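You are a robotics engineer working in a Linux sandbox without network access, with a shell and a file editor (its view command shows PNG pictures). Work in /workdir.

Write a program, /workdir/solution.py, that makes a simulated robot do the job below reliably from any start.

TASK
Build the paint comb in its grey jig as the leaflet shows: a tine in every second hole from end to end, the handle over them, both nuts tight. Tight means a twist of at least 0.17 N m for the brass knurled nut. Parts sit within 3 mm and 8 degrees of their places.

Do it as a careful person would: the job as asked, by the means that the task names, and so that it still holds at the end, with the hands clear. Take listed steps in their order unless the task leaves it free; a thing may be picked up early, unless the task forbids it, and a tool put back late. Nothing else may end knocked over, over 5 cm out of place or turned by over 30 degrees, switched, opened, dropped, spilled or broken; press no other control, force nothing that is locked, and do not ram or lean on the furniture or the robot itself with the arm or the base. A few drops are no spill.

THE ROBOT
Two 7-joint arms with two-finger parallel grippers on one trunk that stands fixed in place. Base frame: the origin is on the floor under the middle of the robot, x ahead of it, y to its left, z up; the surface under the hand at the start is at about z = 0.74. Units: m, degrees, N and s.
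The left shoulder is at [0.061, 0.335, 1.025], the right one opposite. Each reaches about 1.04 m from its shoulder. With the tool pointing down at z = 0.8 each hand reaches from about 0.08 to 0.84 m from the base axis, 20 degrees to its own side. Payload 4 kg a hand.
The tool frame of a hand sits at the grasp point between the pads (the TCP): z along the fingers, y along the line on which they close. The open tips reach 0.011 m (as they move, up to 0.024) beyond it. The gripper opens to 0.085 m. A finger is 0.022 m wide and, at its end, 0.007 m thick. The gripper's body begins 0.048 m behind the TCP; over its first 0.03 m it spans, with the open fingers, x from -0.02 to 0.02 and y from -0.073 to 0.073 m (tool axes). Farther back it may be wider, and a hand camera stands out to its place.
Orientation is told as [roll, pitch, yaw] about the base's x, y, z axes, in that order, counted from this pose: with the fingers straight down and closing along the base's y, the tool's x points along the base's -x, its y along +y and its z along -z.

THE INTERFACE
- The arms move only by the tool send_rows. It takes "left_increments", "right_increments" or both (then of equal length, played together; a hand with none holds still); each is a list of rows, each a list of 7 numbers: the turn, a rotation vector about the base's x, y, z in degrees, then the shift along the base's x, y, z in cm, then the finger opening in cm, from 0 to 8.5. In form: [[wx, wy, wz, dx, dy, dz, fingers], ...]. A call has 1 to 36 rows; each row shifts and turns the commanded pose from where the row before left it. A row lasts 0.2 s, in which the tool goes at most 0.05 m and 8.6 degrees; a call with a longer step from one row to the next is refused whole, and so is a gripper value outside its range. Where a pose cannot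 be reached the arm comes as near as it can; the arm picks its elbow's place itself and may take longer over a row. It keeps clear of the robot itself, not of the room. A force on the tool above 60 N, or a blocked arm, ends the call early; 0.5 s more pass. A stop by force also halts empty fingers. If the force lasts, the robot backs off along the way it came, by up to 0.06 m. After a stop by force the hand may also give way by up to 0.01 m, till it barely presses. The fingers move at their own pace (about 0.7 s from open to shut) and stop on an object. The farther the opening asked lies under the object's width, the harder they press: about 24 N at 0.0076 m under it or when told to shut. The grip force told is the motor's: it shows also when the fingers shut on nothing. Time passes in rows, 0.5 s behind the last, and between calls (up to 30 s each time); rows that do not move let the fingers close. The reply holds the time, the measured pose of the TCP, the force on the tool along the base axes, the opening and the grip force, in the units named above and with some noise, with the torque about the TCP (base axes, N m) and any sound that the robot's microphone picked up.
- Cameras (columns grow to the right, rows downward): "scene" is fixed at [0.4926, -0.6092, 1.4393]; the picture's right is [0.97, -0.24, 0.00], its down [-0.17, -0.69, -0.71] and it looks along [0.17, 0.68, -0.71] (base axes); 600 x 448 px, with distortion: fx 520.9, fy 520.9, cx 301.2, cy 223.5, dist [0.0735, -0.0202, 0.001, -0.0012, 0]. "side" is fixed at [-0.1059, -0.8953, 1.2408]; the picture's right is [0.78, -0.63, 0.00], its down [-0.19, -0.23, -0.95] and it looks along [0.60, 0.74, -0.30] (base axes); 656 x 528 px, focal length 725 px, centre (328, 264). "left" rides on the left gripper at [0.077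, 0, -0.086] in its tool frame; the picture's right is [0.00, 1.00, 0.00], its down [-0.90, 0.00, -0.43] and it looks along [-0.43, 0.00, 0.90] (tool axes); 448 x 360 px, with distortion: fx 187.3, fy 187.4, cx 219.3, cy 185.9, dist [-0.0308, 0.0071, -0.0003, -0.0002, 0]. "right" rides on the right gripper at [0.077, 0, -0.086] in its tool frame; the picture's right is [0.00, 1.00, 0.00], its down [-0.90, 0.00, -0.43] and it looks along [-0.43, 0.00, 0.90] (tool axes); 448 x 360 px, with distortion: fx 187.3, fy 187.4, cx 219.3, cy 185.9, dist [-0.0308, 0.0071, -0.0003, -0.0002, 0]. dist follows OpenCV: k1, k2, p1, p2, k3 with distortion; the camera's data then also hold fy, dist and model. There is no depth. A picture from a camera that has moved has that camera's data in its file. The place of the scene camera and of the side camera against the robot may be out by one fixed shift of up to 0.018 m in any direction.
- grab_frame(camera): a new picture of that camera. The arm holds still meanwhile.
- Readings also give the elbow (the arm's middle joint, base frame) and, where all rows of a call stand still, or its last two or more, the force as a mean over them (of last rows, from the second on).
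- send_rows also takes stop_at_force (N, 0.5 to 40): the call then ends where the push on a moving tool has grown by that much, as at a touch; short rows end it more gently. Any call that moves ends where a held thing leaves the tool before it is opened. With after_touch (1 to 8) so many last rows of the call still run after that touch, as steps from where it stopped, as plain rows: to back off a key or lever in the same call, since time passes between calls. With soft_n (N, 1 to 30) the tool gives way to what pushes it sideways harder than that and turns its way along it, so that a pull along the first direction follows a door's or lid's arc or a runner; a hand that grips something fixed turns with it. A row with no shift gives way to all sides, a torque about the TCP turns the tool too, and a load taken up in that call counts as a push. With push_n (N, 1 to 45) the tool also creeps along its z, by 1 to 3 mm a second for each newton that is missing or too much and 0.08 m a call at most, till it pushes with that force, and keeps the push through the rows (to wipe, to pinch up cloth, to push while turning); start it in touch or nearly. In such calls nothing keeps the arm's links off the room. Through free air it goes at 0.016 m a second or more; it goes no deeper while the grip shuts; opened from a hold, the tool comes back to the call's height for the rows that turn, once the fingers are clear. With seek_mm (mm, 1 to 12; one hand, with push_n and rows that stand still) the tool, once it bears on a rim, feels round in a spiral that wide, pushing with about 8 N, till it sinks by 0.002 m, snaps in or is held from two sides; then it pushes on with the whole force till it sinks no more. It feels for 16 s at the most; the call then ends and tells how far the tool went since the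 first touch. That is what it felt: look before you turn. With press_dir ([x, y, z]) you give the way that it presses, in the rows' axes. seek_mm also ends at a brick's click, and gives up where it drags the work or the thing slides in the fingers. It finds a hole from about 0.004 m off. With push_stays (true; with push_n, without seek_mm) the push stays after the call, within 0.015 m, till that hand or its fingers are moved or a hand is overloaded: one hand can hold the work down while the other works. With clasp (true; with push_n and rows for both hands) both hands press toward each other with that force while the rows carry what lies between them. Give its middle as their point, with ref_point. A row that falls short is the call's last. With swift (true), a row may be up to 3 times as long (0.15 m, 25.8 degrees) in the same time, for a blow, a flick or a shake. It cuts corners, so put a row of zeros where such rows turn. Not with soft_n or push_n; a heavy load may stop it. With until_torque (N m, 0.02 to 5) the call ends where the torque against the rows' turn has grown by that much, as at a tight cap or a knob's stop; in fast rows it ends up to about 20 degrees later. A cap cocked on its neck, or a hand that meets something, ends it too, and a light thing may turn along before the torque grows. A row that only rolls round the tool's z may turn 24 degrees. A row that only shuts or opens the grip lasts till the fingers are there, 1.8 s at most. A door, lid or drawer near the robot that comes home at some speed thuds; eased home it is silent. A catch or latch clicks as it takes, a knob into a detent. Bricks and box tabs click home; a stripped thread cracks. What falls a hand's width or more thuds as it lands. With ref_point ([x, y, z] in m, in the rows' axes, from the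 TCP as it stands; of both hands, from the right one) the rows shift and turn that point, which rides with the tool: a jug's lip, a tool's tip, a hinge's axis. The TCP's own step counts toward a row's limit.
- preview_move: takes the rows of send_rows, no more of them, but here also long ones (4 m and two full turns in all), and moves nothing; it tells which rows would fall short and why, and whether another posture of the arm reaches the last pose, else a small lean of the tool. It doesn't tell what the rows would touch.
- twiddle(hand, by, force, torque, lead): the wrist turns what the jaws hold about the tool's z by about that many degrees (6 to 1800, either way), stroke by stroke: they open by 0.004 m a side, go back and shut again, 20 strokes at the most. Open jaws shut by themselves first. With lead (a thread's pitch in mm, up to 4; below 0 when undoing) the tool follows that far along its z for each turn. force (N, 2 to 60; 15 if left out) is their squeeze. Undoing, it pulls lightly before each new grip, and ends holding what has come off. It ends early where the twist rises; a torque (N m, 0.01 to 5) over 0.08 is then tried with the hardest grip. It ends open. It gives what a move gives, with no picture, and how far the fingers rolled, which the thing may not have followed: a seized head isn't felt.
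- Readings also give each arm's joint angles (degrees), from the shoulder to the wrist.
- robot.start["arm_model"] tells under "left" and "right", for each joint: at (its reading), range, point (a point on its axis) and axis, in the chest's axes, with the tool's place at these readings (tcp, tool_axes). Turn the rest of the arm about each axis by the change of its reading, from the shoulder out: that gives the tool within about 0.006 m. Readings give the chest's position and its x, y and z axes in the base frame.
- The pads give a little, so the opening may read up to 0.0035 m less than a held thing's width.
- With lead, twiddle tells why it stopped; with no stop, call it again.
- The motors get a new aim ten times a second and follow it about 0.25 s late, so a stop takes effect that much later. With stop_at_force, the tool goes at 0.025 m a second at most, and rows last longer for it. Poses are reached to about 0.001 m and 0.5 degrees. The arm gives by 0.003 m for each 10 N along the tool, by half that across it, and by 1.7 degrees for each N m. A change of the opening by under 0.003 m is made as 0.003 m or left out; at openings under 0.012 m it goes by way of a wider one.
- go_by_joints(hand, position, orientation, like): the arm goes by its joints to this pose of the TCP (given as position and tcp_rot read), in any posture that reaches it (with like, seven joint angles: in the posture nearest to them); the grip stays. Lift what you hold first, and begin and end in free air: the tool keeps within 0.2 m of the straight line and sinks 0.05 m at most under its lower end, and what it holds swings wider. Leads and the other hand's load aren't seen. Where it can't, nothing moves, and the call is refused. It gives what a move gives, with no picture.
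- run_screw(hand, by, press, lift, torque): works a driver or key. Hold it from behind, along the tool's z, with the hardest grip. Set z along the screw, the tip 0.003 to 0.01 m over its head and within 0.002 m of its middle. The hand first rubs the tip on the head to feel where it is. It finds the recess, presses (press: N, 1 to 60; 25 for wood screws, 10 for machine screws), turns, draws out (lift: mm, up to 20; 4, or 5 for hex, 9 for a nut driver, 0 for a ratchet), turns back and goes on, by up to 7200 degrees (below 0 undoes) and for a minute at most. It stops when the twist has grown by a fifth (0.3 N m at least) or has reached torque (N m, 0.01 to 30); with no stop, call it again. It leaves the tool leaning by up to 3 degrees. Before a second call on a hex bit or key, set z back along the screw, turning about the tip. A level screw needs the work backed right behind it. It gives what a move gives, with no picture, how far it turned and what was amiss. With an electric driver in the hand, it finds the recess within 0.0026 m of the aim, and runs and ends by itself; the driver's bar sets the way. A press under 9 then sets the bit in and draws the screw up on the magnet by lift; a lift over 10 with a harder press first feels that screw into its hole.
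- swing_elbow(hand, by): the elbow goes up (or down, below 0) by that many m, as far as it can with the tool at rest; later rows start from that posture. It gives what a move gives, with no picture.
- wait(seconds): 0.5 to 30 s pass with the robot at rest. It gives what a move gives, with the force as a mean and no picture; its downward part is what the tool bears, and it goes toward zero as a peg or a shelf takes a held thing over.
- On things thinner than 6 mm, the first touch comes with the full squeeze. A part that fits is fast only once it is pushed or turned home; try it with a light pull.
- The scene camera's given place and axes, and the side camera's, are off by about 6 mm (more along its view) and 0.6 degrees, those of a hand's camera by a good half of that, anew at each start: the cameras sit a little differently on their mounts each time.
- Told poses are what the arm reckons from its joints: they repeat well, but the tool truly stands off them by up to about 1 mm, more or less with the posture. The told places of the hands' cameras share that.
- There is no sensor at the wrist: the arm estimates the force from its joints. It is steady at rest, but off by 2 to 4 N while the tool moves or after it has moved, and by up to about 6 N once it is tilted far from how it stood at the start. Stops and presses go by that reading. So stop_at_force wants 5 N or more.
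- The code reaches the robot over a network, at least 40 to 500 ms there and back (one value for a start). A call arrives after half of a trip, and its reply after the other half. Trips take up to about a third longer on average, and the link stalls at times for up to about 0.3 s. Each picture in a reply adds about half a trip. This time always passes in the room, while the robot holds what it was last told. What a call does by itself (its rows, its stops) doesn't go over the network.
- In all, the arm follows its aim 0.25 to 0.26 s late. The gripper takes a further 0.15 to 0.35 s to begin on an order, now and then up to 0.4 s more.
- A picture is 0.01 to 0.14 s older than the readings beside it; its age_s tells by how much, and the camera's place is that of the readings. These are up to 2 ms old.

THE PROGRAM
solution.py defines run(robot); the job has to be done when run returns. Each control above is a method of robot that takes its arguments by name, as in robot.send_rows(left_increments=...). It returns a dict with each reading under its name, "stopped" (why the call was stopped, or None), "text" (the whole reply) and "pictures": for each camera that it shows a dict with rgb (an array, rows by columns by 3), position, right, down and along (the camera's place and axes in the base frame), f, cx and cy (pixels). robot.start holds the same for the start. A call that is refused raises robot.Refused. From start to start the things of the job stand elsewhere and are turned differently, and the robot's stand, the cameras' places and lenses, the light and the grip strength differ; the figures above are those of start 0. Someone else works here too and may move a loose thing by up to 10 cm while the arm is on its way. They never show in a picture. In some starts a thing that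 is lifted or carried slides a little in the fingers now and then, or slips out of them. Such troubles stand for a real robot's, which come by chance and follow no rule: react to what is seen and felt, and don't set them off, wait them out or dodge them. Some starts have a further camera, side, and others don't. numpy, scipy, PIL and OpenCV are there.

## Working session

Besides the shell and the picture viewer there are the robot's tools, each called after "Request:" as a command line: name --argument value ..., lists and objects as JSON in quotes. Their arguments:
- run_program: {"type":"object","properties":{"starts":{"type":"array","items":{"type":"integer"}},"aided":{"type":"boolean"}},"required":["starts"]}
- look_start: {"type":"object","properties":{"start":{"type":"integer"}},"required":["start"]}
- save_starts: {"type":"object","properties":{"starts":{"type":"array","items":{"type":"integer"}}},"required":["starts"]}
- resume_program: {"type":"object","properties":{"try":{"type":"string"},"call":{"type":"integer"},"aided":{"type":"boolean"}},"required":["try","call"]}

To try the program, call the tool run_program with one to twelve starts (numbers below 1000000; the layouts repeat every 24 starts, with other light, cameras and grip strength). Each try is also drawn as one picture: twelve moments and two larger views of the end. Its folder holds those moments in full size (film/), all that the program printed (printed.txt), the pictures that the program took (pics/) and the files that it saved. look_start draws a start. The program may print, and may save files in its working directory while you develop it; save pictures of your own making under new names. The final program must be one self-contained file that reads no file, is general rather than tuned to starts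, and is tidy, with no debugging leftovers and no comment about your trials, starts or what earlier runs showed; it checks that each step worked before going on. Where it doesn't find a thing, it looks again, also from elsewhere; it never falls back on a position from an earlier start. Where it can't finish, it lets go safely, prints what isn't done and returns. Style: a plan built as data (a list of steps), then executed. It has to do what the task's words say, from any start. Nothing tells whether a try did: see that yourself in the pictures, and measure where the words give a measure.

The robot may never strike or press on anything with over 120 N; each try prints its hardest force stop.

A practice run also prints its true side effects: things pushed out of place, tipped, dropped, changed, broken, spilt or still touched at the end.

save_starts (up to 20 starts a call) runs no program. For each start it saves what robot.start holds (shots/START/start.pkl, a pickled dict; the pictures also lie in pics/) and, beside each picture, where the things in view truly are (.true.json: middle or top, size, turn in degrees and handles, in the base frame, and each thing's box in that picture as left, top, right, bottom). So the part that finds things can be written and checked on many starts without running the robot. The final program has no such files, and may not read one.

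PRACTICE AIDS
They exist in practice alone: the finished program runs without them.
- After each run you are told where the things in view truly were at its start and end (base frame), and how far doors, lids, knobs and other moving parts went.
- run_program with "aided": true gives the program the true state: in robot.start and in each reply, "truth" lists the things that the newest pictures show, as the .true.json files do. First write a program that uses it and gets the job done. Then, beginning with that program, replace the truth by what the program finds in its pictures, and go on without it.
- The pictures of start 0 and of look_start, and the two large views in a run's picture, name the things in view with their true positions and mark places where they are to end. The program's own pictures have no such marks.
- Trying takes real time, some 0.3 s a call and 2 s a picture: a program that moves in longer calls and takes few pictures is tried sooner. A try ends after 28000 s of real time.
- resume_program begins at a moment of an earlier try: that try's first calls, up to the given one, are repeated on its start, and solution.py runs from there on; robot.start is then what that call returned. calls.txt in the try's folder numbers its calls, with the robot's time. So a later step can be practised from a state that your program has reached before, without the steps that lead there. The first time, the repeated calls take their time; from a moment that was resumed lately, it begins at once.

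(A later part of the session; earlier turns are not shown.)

View /workdir/tmp/a.png

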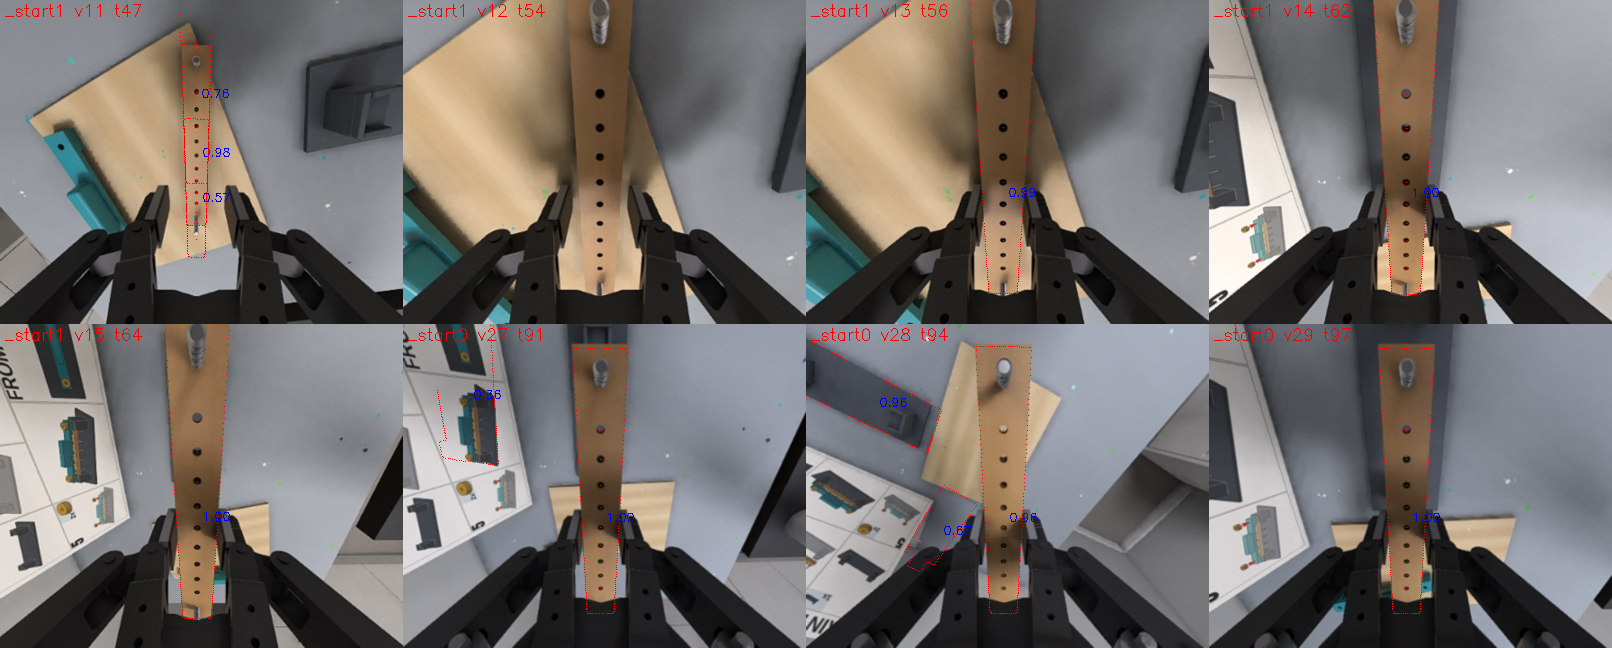

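```bash
cd /workdir && wc -l src/*.py && cat src/a_geo.py src/b_vis.py
```

```text
  208 src/a_geo.py
  276 src/b_vis.py
  186 src/c_hand.py
  469 src/d_job.py
 1139 total
"""Builds the paint comb in its jig: the bar, five tines, the handle and two nuts.

Poses are 4 x 4 matrices in the base frame, lengths are in metres and angles in degrees.
The frame of a hand sits at the TCP, with z towards the wrist, y along the line on which
the fingers close and x away from the camera. The frame of a thing sits under its middle,
with x along its length; that of a tine sits under its head.
"""
import copy
from dataclasses import dataclass
from functools import lru_cache

import cv2
import numpy as np
from scipy import fft
from scipy.spatial import ConvexHull
from scipy.spatial.transform import Rotation


# ------------------------------------------------------------------ geometry

def frame(position=(0, 0, 0), yaw=0.0, lean=0.0, roll=0.0):
    """A pose; with a positive lean a hand's fingers point forwards, along its x."""
    pose = np.eye(4)
    pose[:3, :3] = Rotation.from_euler("xyz", [roll, -lean, yaw], degrees=True).as_matrix()
    pose[:3, 3] = position
    return pose


def shift(x=0.0, y=0.0, z=0.0):
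    return frame((x, y, z))


def raised(pose, height):
    return shift(z=height) @ pose


def angles(pose):
    """Yaw, lean and roll of a pose."""
    roll, pitch, yaw = Rotation.from_matrix(pose[:3, :3]).as_euler("xyz", degrees=True)
    return np.array([yaw, -pitch, roll])


def nudge(step):
    """The small motion given by a shift and a rotation vector in radians."""
    pose = np.eye(4)
    pose[:3, :3] = cv2.Rodrigues(np.array(step[3:], float))[0]
    pose[:3, 3] = step[:3]
    return pose


def inverse(pose):
    return np.linalg.inv(pose)


def apply(pose, points):
    return np.asarray(points, float) @ pose[:3, :3].T + pose[:3, 3]


def apart(one, other):
    """The level distance between two poses."""
    return float(np.linalg.norm(one[:2, 3] - other[:2, 3]))


def tilt(pose):
    return float(np.degrees(np.arccos(np.clip(pose[2, 2], -1, 1))))


def wrap(angle, period=360.0):
    return (angle + period / 2) % period - period / 2


def leeway(x, y, z, roll=0.0, lean=0.0, yaw=0.0):
    """How far a pose may be out along and about its own axes, in millimetres and degrees."""
    return np.r_[np.array([x, y, z]) / 1000, np.radians([roll, lean, yaw])]


def ramp(value, low, high):
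    return np.clip((value - low) / (high - low), 0, 1)


def box(xs, ys, zs):
    return np.array([(x, y, z) for x in xs for y in ys for z in zs], float)


def drum(radius, zs, x=0.0):
    turn = np.linspace(0, 2 * np.pi, 20, endpoint=False)
    return np.array([(x + radius * np.cos(a), radius * np.sin(a), z) for a in turn for z in zs])


def span(half):
    return -half, half


# ------------------------------------------------------------------ the things

TABLE = 0.740
BOARD = TABLE + 0.009
RACK_HEIGHT = 0.050
POCKET_FLOOR = 0.052          # over the table
POCKET_DEPTH = 0.009
BAR_HEIGHT = 0.016
HOLE_PITCH = 0.0175
STUD_PLACES = (-0.094, 0.094)
STUD_HEIGHT = 0.031
SHAFT = 0.048
HEAD_HEIGHT = 0.011
PLATE_HEIGHT = 0.019          # of the handle, where the nuts bear
NUT_HEIGHT = 0.011
THREAD_PITCH = 0.001
THREAD_LENGTH = 0.006         # from where a nut first rests down to the handle


@dataclass(frozen=True, eq=False)
class Model:
    name: str
    tint: str                 # the colour class of its surface
    solids: list              # convex pieces, as their corners
    plan: tuple               # length and width seen from above, and the height of that outline
    level: float              # the height at which it is looked for
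    freedom: np.ndarray       # how far it may be from a first guess
    least_score: float
    count: int = 1
    pins: tuple = ()          # thin steel parts, which its silhouette leaves out
    holes: tuple = ()
    width: float = 0.0        # between the fingers
    hold: float = 0.0         # the height at which the fingertips end

    @property
    def is_round(self):
        return self.plan[0] == self.plan[1]

    def placed(self, pose):
        return [apply(pose, solid) for solid in (*self.solids, *self.pins)]


JIG = Model("jig", "dark",
            [box(span(0.135), span(0.05), (0, 0.010))]
            + [box((s * 0.0875, s * 0.117), span(0.0205), (0.010, POCKET_FLOOR + POCKET_DEPTH)) for s in (-1, 1)],
            (0.27, 0.10, 0.010), TABLE, leeway(10, 10, 0, 0, 0, 4), 0.45)
BAR = Model("bar", "beech", [box(span(0.11), span(0.014), (0, BAR_HEIGHT))],
            (0.22, 0.030, 0.012), BOARD, leeway(10, 10, 5, 0, 1.5, 4), 0.55,
            pins=tuple(drum(0.003, (BAR_HEIGHT, BAR_HEIGHT + STUD_HEIGHT), x) for x in STUD_PLACES),
            holes=tuple((k * HOLE_PITCH, 0, BAR_HEIGHT) for k in range(-4, 5)), width=0.028, hold=0.004)
HANDLE = Model("handle", "teal",
               [box(span(0.11), span(0.014), (HEAD_HEIGHT, PLATE_HEIGHT)),
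                box(span(0.042), span(0.008), (PLATE_HEIGHT, 0.0445))]
               + [box((s * 0.082, s * 0.11), span(0.014), (0, HEAD_HEIGHT)) for s in (-1, 1)],
               (0.22, 0.030, 0.017), BOARD, leeway(10, 10, 5, 0, 1.5, 4), 0.55, width=0.018, hold=0.023)
RACK = Model("rack", "beech", [box(span(0.11), span(0.011), (0, RACK_HEIGHT))],
             (0.22, 0.030, 0.040), BOARD, leeway(10, 10, 0, 0, 0, 4), 0.5)
TINE = Model("tine", "green", [drum(0.0065, (0, HEAD_HEIGHT))],
             (0.014, 0.014, 0.0055), BOARD + RACK_HEIGHT, leeway(5, 5, 0), 0.7, count=5,
             pins=(drum(0.002, (-SHAFT, 0)),), width=0.013, hold=0.002)
NUT = Model("nut", "brass", [drum(0.0123, (0, NUT_HEIGHT))],
            (0.026, 0.026, 0.0055), BOARD, leeway(5, 5, 0), 0.75, count=2, width=0.0245, hold=0.002)


# ------------------------------------------------------------------ the gripper

def fingertip(opening):
    """How far the fingertips reach beyond the TCP."""
    return np.sqrt(0.0568 ** 2 - (opening / 2 - 0.00545) ** 2) - 0.032


def finger_solids(opening):
    """The fingers and their links, as convex pieces in the frame of the hand."""
    tip, half = -fingertip(opening), opening / 2
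    solids = [box(span(0.02), span(0.04), (0.055, 0.08))]
    for s in (-1, 1):
        pad = box(span(0.011), (s * half, s * (half + 0.007)), (tip, tip + 0.038))
        back = box(span(0.008), (s * (half + 0.007), s * (half + 0.018)), (tip + 0.014, tip + 0.05))
        joint = box(span(0.0195), (s * (half + 0.003), s * (half + 0.016)), (tip + 0.044, tip + 0.06))
        link = box(span(0.014), (s * (half + 0.016), s * (half + 0.036)), (tip + 0.046, tip + 0.06))
        knuckle = box(span(0.0195), (s * 0.010, s * (0.045 + half / 2)), (0.066, 0.08))
        solids += [np.vstack([pad, back]), np.vstack([joint, link, knuckle])]
    return solids


@lru_cache
def gripper_faces(opening):
    body = box(span(0.045), span(0.045), (0.08, 0.25))
    camera = box((-0.105, -0.04), span(0.045), (0.072, 0.125))
    return [np.unique(ConvexHull(solid).equations.round(6), axis=0)
            for solid in finger_solids(opening) + [body, camera]]


def clearance(hand_pose, opening, points):
    """The distance from the gripper to the nearest of the points."""
    local = apply(inverse(hand_pose), points)
    return min((local @ faces[:, :3].T + faces[:, 3]).max(1).min(initial=1.0) for faces in gripper_faces(opening))


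def filling(model, pose):
    """Points that fill a thing."""
    points = []
    for solid in (*model.solids, *model.pins):
        low, high = solid.min(0), solid.max(0)
        points.append(box(*(np.linspace(a, b, int((b - a) / 0.012) + 2) for a, b in zip(low, high))))
    return apply(pose, np.vstack(points))


def grasp(model, lean):
    """The pose of a leaning hand on a thing, in the thing's frame; the pads' lower corners do the holding."""
    along = 0.008 * np.clip(lean / 25, -1, 1)
    height = model.hold + (0.011 - abs(along)) * abs(np.sin(np.radians(lean)))
    return frame((0, 0, height), lean=lean) @ shift(along, 0, fingertip(model.width))


# ------------------------------------------------------------------ seeing

class View:
    """One picture of a hand's camera, with its colour classes and the part that the hand hides."""

    def __init__(self, picture, hand_pose, opening, mount):
        u, _, vt = np.linalg.svd(np.array([picture["right"], picture["down"], picture["along"]], float).T)
        self.told = np.eye(4)
        self.told[:3, :3], self.told[:3, 3] = u @ vt, picture["position"]
        self.focal = np.array([picture["f"], picture.get("fy", picture["f"])])
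        self.centre = np.array([picture["cx"], picture["cy"]])
        self.dist = np.array(picture.get("dist", np.zeros(5)), float)
        self.remount(mount)
        self.rgb = cv2.GaussianBlur(np.asarray(picture["rgb"], np.float32), (0, 0), 0.6)
        self.grey = self.rgb.mean(2)
        self.open = np.ones(self.grey.shape, np.float32)
        self.hide([apply(hand_pose, solid) for solid in finger_solids(opening)])
        self.tints = self._classify()
        self.items = remember_view(picture, hand_pose, opening, mount) #DBG

    def remount(self, mount):
        self.camera = self.told @ mount
        self.to_camera = inverse(self.camera)

    def _classify(self):
        """Colour classes from 0 to 1, judged against the grey of the table."""
        log = np.log(self.rgb + 4)
        shades = np.dstack([log[..., 0] - log[..., 1], log[..., 2] - log[..., 1], log.mean(2)])
        red, blue, light = np.moveaxis(shades, 2, 0)
        table = (self.open > 0) & (abs(red) < 0.15) & (abs(blue - 0.05) < 0.14) & (light > 4.5) & (light < 5.45)
        if table.sum() > 500:
            red, blue, light = np.moveaxis(shades - np.median(shades[table], 0), 2, 0)
        else:
            red, blue, light = red, blue - 0.05, light - 5.0
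        plain = ramp(abs(red) + abs(blue - 0.03), 0.30, 0.18)
        yellow = ramp(-blue - 1.6 * red, 0.12, 0.35) * ramp(red, -0.12, -0.02)
        return {"dark": ramp(light, -0.15, -0.55) * plain,
                "beech": ramp(red, 0.19, 0.26) * (1 - yellow),
                "teal": ramp(red, -0.08, -0.35) * ramp(blue - 0.3 * red, -0.08, 0.04),
                "green": ramp(red, 0.05, -0.30) * ramp(blue - 0.3 * red, -0.03, -0.12),
                "brass": np.maximum(yellow, ramp(light, 0.33, 0.45) * ramp(red, 0.14, 0.08))}

    def project(self, points):
        local = apply(self.to_camera, points)
        depth = np.maximum(local[..., 2], 0.005)
        x, y = np.clip(local[..., 0] / depth, -9, 9), np.clip(local[..., 1] / depth, -9, 9)
        k1, k2, p1, p2, k3 = self.dist
        r = np.minimum(x * x + y * y, 3.0)
        scale = 1 + r * (k1 + r * (k2 + r * k3))
        return np.stack([x * scale + 2 * p1 * x * y + p2 * (r + 2 * x * x),
                         y * scale + 2 * p2 * x * y + p1 * (r + 2 * y * y)], -1) * self.focal + self.centre

    def hide(self, solids):
        """Leaves out the parts of the picture that these convex solids cover."""
        for solid in solids:
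            hull = cv2.convexHull(np.round(self.project(solid)).astype(np.int32))
            cv2.fillConvexPoly(self.open, hull, 0.0)
            cv2.polylines(self.open, [hull], True, 0.0, 3)

    def without(self, solids):
        view = copy.copy(self)
        view.open = self.open.copy()
        view.hide(solids)
        return view

    @staticmethod
    def sample(image, pixels):
        pixels = np.asarray(pixels, np.float32)
        flat = pixels.reshape(len(pixels), -1, 2)
        values = cv2.remap(np.asarray(image, np.float32), flat[..., 0], flat[..., 1], cv2.INTER_LINEAR)
        return values.reshape(pixels.shape[:-1] + image.shape[2:])

    def shows(self, pixels):
        return self.sample(self.open, pixels) > 0.99

    def sees(self, pose):
        """Whether a place and what is close round it lie in the picture."""
        return self.shows(self.project(apply(pose, box(span(0.015), span(0.015), (0.005,))))).all()


@dataclass
class Marks:
    """Points of a model, each measured in the picture along one direction."""
    points: np.ndarray
    directions: np.ndarray
    places: np.ndarray
    spread: float             # pixels
    expected: int             # how many the picture should have shown
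    share: float              # the part of the model that is in view

    def misses(self, view, pose):
        return (view.project(apply(pose, self.points)) * self.directions).sum(1) - self.places

    def agreement(self, view, pose):
        return np.sum(abs(self.misses(view, pose)) < 1.2) / max(self.expected, 1)


def outline(view, model, pose):
    """Points on the model's silhouette and the outward directions there."""
    hulls = []
    for solid in model.solids:
        pixels = view.project(apply(pose, solid))
        order = cv2.convexHull(pixels.astype(np.float32), returnPoints=False).ravel()
        corners, pixels = solid[order], pixels[order]
        sides = np.roll(pixels, -1, 0) - pixels
        lengths = np.linalg.norm(sides, axis=1) + 1e-9
        hulls.append((corners, pixels, np.c_[sides[:, 1], -sides[:, 0]] / lengths[:, None], lengths))
    points, directions = [], []
    for corners, _, normals, lengths in hulls:
        counts = np.clip(np.round(lengths / 2.5), 1, 80).astype(int)
        side = np.repeat(np.arange(len(counts)), counts)
        along = np.concatenate([(np.arange(n) + 0.5) / n for n in counts])[:, None]
        points.append(corners[side] * (1 - along) + np.roll(corners, -1, 0)[side] * along)
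        directions.append(normals[side])
    points, directions = np.vstack(points), np.vstack(directions)
    beyond = view.project(apply(pose, points)) + 0.7 * directions
    free = np.ones(len(points), bool)
    for _, pixels, normals, _ in hulls:
        free &= (beyond @ normals.T - (pixels * normals).sum(1)).max(1) > 0
    return points[free], directions[free]


def edge_marks(view, model, pose, reach):
    """Finds the model's silhouette within reach pixels of where the pose puts it."""
    points, directions = outline(view, model, pose)
    steps = np.arange(-reach - 2.5, reach + 2.6, 0.5)
    pixels = view.project(apply(pose, points))
    lines = pixels[:, None] + steps[None, :, None] * directions[:, None]
    colour, tint, shown = view.sample(view.rgb, lines), view.sample(view.tints[model.tint], lines), view.shows(lines)
    slope = np.zeros(tint.shape)
    slope[:, 1:-1] = np.linalg.norm(colour[:, 2:] - colour[:, :-2], axis=2)
    leaving = np.zeros(tint.shape)
    leaving[:, 4:-4] = np.clip(tint[:, :-8] - tint[:, 8:], 0, 0.7) * (shown[:, :-8] & shown[:, 8:])
    merit = np.sqrt(slope) * leaving * np.exp(-0.5 * (steps / (reach + 0.5)) ** 2)
    best = merit[:, 5:-5].argmax(1) + 5
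    rows = np.arange(len(points))
    window = best[:, None] + np.arange(-3, 4)
    peak = slope[rows[:, None], window]
    weights = np.maximum(peak - 0.6 * peak.max(1, keepdims=True), 0) + 1e-9
    offsets = (weights * steps[window]).sum(1) / weights.sum(1)
    middle = len(steps) // 2
    in_view = shown[:, middle - 4] & shown[:, middle + 4]
    found = (leaving[rows, best] > 0.3) & in_view
    places = (pixels * directions).sum(1) + offsets
    return Marks(points[found], directions[found], places[found], 0.5, in_view.sum(), in_view.mean())


def hole_marks(view, model, pose, reach):
    """Finds the model's holes, as dark spots, within reach pixels of where the pose puts them."""
    points, places, expected = [], [], 0
    for hole in model.holes:
        centre = apply(pose, hole)
        pixel = view.project(centre)
        radius = view.focal[0] * 0.0022 / max(apply(view.to_camera, centre)[2], 0.05)
        size = int(reach + 1.7 * radius + 3)
        grid = np.dstack(np.meshgrid(np.arange(-size, size + 1), np.arange(-size, size + 1))) + np.round(pixel)
        distance = np.linalg.norm(grid - pixel, axis=2)
        if not view.shows(grid)[distance < radius + 2].all():
            continue
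        expected += 1
        grey = view.sample(view.grey, grid)
        darkest = np.where(distance <= reach, cv2.GaussianBlur(grey, (0, 0), 0.6 * radius), np.inf).argmin()
        spot = grid.reshape(-1, 2)[darkest]
        for _ in range(2):
            distance = np.linalg.norm(grid - spot, axis=2)
            core, ring = distance < 1.2 * radius + 1.2, abs(distance - 1.3 * radius - 2) < 1
            around = np.median(grey[ring])
            depth = around - grey[core].min()
            weights = ramp(around - grey, 0.25 * depth, 0.6 * depth + 1e-6) * core + 1e-9
            spot = (weights[..., None] * grid).sum((0, 1)) / weights.sum()
        if depth > 0.16 * around and np.percentile(grey[ring], 15) > around - 0.6 * depth:
            points += [hole, hole]
            places += list(spot)
    return Marks(np.reshape(points, (-1, 3)), np.tile(np.eye(2), (len(points) // 2, 1)), np.array(places),
                 0.15, 2 * expected, expected / max(len(model.holes), 1))


def solve(misses, leeway, step):
    """Improves a step by robust least squares; each of its parts is expected to lie within its leeway."""
    free = np.flatnonzero(leeway)
    error = misses(step)
    slopes = np.array([misses(step + 1e-5 * np.eye(len(step))[k]) - error for k in free]).T / 1e-5 * leeway[free]
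    scaled = step[free] / leeway[free]
    error = error - slopes @ scaled
    for tolerance in (20, 8, 4, 2, 2, 2):
        weights = 1 / (1 + ((error + slopes @ scaled) / tolerance) ** 2)
        scaled = -np.linalg.solve(slopes.T @ (weights[:, None] * slopes) + np.eye(len(free)),
                                  slopes.T @ (weights * error))
    step = np.zeros(len(step))
    step[free] = scaled * leeway[free]
    return step


def fit(view, model, guess, freedom, finder=edge_marks, reaches=(6, 3, 2, 1.5)):
    """Draws a pose onto the picture. Returns the pose and how well it agrees, from 0 to 1."""
    pose, step = guess, np.zeros(6)
    for reach in reaches:
        marks = finder(view, model, pose, reach)
        if len(marks.points) < 2:
            return guess, 0.0
        step = solve(lambda trial: marks.misses(view, guess @ nudge(trial)) / marks.spread, freedom, step)
        pose = guess @ nudge(step)
    return pose, marks.agreement(view, pose) * min(1.0, marks.share / 0.4)


def candidates(view, model, level, around, radius):
    """Level poses, best first, where the model's plan covers a patch of its own colour."""
    length, width, height = model.plan
    cell = 0.003 if length > 0.1 else 0.0015
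    count = fft.next_fast_len(int((2 * radius + length + 0.03) / cell))
    axis = (np.arange(count) - count // 2) * cell
    x, y = np.meshgrid(axis, axis)
    pixels = view.project(np.dstack([x + around[0], y + around[1], np.full(x.shape, level + height)]))
    evidence = (view.sample(view.tints[model.tint], pixels) - 0.4) * view.shows(pixels)
    spectrum = fft.rfft2(evidence.astype(np.float32))
    best, yaws = np.full(x.shape, -1.0), np.zeros(x.shape)
    for yaw in np.arange(0, 180, 4) if length > width else [0]:
        c, s = np.cos(np.radians(yaw)), np.sin(np.radians(yaw))
        outside = (np.maximum(abs(c * x + s * y) - length / 2, abs(c * y - s * x) - width / 2)
                   if length > width else np.hypot(x, y) - width / 2)
        inner, band = outside < 0, (outside > 0.003) & (outside < 0.003 + min(0.012, width / 2))
        kernel = fft.ifftshift(inner / inner.sum() - band / band.sum()).astype(np.float32)
        score = fft.irfft2(spectrum * fft.rfft2(kernel), x.shape)
        yaws[score > best] = yaw
        best = np.maximum(best, score)
    best[np.hypot(x, y) > radius] = -1
    poses = []
    while len(poses) < model.count + 2 and best.max() > 0.25:
        k = np.unravel_index(best.argmax(), best.shape)
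        poses.append(frame((x[k] + around[0], y[k] + around[1], level), yaws[k]))
        best[np.hypot(x - x[k], y - y[k]) < max(0.015, length / 3)] = -1
    return poses


def refit(view, model, guess, freedom):
    """Fits a thing by its silhouette and then, more finely, by its holes."""
    pose, score = fit(view, model, guess, freedom, reaches=(8, 4, 2, 1.5))
    if model.holes and score > 0.3:
        finer, agreement = fit(view, model, pose, freedom / 3, hole_marks, (4, 2))
        return (finer if agreement > 0.7 else pose), (score + agreement) / 2
    return pose, score


def find(view, model, around, radius, level=None, freedom=None):
    """The poses of the things of this kind within a radius of a pose, the surest first."""
    level = model.level if level is None else level
    freedom = model.freedom if freedom is None else freedom
    fits = [refit(view, model, guess, freedom) for guess in candidates(view, model, level, around[:2, 3], radius)]
    trace("find", model.name, [(brief(p), round(q, 2)) for p, q in fits if q > 0.3]) #DBG
    view.items += [(model, p, "%.2f" % q) for p, q in fits] #DBG
    poses = []
    for pose, score in sorted(fits, key=lambda entry: -entry[1]):
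        if score > model.least_score and all(apart(pose, other) > model.plan[1] * 0.8 for other in poses):
            poses.append(pose)
    return poses[:model.count]


def adjust_mount(points, doubt, sightings):
    """Finds how a camera truly sits on its hand from points that it saw from several sides.

    The points' heights are known within doubt; a sighting is a view, a point's number and its pixel.
    Returns the mount and the typical miss in pixels.
    """
    def misses(step):
        mount, moved = nudge(step[:6]), points + step[6:].reshape(-1, 3)
        for view in {view for view, _, _ in sightings}:
            view.remount(mount)
        return np.concatenate([view.project(moved[k]) - pixel for view, k, pixel in sightings])

    freedom = np.r_[leeway(3, 3, 6, 0.4, 0.4, 0.4), np.tile([0.02, 0.02, doubt], len(points))]
    step = np.zeros(len(freedom))
    for _ in range(4):
        step = solve(lambda trial: misses(trial) / 0.4, freedom, step)
    return nudge(step[:6]), float(np.percentile(abs(misses(step)), 80))
```

```bash
cd /workdir && cat src/c_hand.py
```

```text
# ------------------------------------------------------------------ moving

class Setback(Exception):
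    """Something went wrong that another attempt may put right."""


class Hand:
    """One arm. Its aim is the commanded x, y, z, yaw, lean and roll, with the yaw not wrapped."""

    REACH = 0.718             # from the shoulder to the wrist
    WRIST = 0.3095            # from the wrist to the TCP
    CRUISE = 0.93             # a load at this height clears everything on the table
    GRID = np.array([0.001, 0.001, 0.001, 0.5, 0.5, 0.5])

    def __init__(self, robot, side):
        self.robot, self.side, self.reading = robot, side, robot.start
        self.outwards = 1 if side == "left" else -1
        self.shoulder = np.array([0.061, 0.335 * self.outwards, 1.025])
        roll_axis = robot.start["arm_model"][side]["axis"][-1][2]
        self.winding = -np.sign(roll_axis * self.read("joint angles")[-1])
        self.opening = 0.085
        self.mount = np.eye(4)
        self.load = self.held = None          # the model in the fingers, and its pose in the hand's frame
        self.aim = np.zeros(6)
        self.resync()

    def read(self, name):
        return self.reading[f"{self.side}_{name}"]

    @property
    def pose(self):
        roll, pitch, yaw = self.read("tcp_rot")
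        return frame(self.read("position"), yaw, -pitch, roll)

    def look(self):
        picture = self.robot.grab_frame(camera=self.side)["pictures"][self.side]
        return View(picture, self.pose, self.read("grip_width"), self.mount)

    def examine(self):
        """Measures how the load sits in the fingers. Returns the view, with the load left out."""
        view = self.look()
        if self.load:
            freedom = leeway(4, 0.7, 0) if self.load.is_round else leeway(5, 0.7, 3, 0, 4, 0.7)
            pose, score = refit(view, self.load, self.pose @ self.held, freedom)
            trace("held", self.load.name, brief(inverse(self.pose @ self.held) @ pose), round(score, 2), "abs", brief(inverse(self.pose) @ pose)) #DBG
            view.items.append((self.load, pose, "%.2f" % score)) #DBG
            if score > 0.35:
                self.held = inverse(self.pose) @ pose
            view.hide(self.load.placed(self.pose @ self.held))
        return view

    # What the arm can do

    def free_yaw(self, position):
        """The yaw at which the wrist has as much room to roll one way as the other."""
        x, y = position[:2] - self.shoulder[:2]
        return np.degrees(np.arctan2(y, x)) + 180 * self.winding

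    def twist(self, pose):
        return wrap(angles(pose)[0] - self.free_yaw(pose[:3, 3]) + 10 * self.winding) - 10 * self.winding

    def shortfall(self, pose):
        """The level shift that would bring a pose within reach."""
        arm = apply(pose, (0, 0, self.WRIST)) - self.shoulder
        level = np.hypot(*arm[:2])
        excess = max(level - np.sqrt(max(self.REACH ** 2 - arm[2] ** 2, 0)), 0)
        return np.r_[-arm[:2] / level * excess, 0]

    def reaches(self, pose):
        return not self.shortfall(pose).any() and abs(self.twist(pose)) < 152

    def nearest(self, pose):
        return shift(*self.shortfall(pose)) @ pose

    # Rows and calls

    def resync(self):
        now = np.r_[self.pose[:3, 3], angles(self.pose)]
        now[3] = self.aim[3] + wrap(now[3] - self.aim[3])
        self.aim = np.round(now / self.GRID) * self.GRID

    def rows_to(self, pose, pace=0.04, keep_in_reach=False):
        goal = np.r_[pose[:3, 3], self.free_yaw(pose[:3, 3]) + self.twist(pose), angles(pose)[1:]]
        goal = np.round(goal / self.GRID) * self.GRID
        change = goal - self.aim
        distance = np.linalg.norm(change[:3])
        only_rolls = distance < 0.003 and not goal[4:].any() and not self.aim[4:].any()
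        most_turn = 20 if only_rolls else 8.4
        count = int(np.ceil(max(distance / pace, np.linalg.norm(change[3:]) / most_turn) - 1e-6))
        way = [frame(point[:3], *point[3:]) for point in np.linspace(self.aim, goal, count + 1)]
        if keep_in_reach:
            way[1:-1] = [self.nearest(point) for point in way[1:-1]]
        rows = []
        for before, after in zip(way, way[1:]):
            turn = Rotation.from_matrix(after[:3, :3] @ before[:3, :3].T).as_rotvec(degrees=True)
            step = after[:3, 3] - before[:3, 3]
            parts = int(np.ceil(max(np.linalg.norm(turn) / (most_turn + 0.1), np.linalg.norm(step) / 0.049)))
            rows += [[*(turn / parts), *(100 * step / parts), 100 * self.opening] for _ in range(parts)]
        self.aim = goal
        return rows

    def still(self, count=1):
        return [[0] * 6 + [100 * self.opening]] * count

    def send(self, rows, **options):
        """Plays rows. Returns whether they were stopped."""
        for first in range(0, len(rows), 36):
            part = [[float(value) for value in row] for row in rows[first:first + 36]]
            self.reading = self.robot.send_rows(**{f"{self.side}_increments": part}, **options)
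            trace_call(self, len(part), options) #DBG
            stopped = self.reading["stopped"]
            if stopped:
                self.resync()
            if self.load and (self.read("grip_width") < self.load.width - 0.005 or "left the" in (stopped or "")):
                name, self.load = self.load.name, None
                raise Setback(f"the {name} slipped out of the fingers")
            if stopped:
                return True
        return False

    def run(self, rows):
        if self.send(rows):
            raise Setback(f"the {self.side} arm was stopped: {self.reading['stopped']}")

    # Motions

    def move(self, pose, pace=0.04):
        """A straight move through free air that comes to rest on the pose."""
        for _ in range(3):
            self.run(self.rows_to(pose, pace) + self.still(2))
            wanted = self.aim
            self.resync()
            if np.all(abs(self.aim - wanted) < self.GRID / 2):
                return
        if np.any(abs(self.aim - wanted) > 3.5 * self.GRID):
            raise Setback(f"the {self.side} arm fell short")

    def travel(self, pose, opening=None):
        """Goes to a pose, or as near as it reaches, over the top of the things on the table."""
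        way = [pose]
        if apart(self.pose, pose) > 0.02 or abs(wrap(angles(pose)[0] - self.aim[3])) > 20:
            here = frame(self.aim[:3], *self.aim[3:])
            way = [raised(end, max(self.CRUISE - end[2, 3], 0)) for end in (here, pose)] + way
        if opening:
            self.opening = opening
        self.run(sum((self.rows_to(self.nearest(point), keep_in_reach=True) for point in way), []) + self.still(2))
        self.resync()

    def feel(self, pose, pace=0.002, force=6):
        """Moves down to a pose unless something is in the way. Returns the height left."""
        for _ in range(4):
            before = self.pose[2, 3]
            stopped = self.send(self.rows_to(pose, pace), stop_at_force=force)
            if not stopped or before - self.pose[2, 3] < 0.001:
                break
        return self.pose[2, 3] - pose[2, 3]

    def rise(self, height, pace=0.015):
        goal = frame(self.aim[:3] + (0, 0, height), *self.aim[3:])
        self.run(self.rows_to(goal, pace))

    def grip(self, opening):
        self.opening = opening
        self.run(self.still())
        return self.read("grip_width")

    def shut_on(self, model):
        """Shuts the fingers. Returns whether they stopped at the thing's width."""
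        return -0.003 < self.grip(max(model.width - 0.010, 0.003)) - model.width < 0.002

    def release(self, play=0.008):
        self.load = None
        self.grip(min(self.read("grip_width") + play, 0.085))

    def lookouts(self):
        """Poses from which the camera overlooks the table."""
        for x, y in ((0.59, 0.36), (0.56, 0.10), (0.56, 0.62), (0.42, 0.25)) if self.side == "left" else \
                ((0.58, -0.15), (0.54, 0.08), (0.58, -0.36), (0.42, -0.10)):
            position = np.array([x, y, 1.05])
            yield frame(position, self.free_yaw(position) - 155 * self.winding)

    def park(self):
        position = np.array([0.41, 0.48 * self.outwards, 1.02])
        self.travel(frame(position, self.free_yaw(position) + np.clip(self.twist(self.pose), -120, 120)))
```

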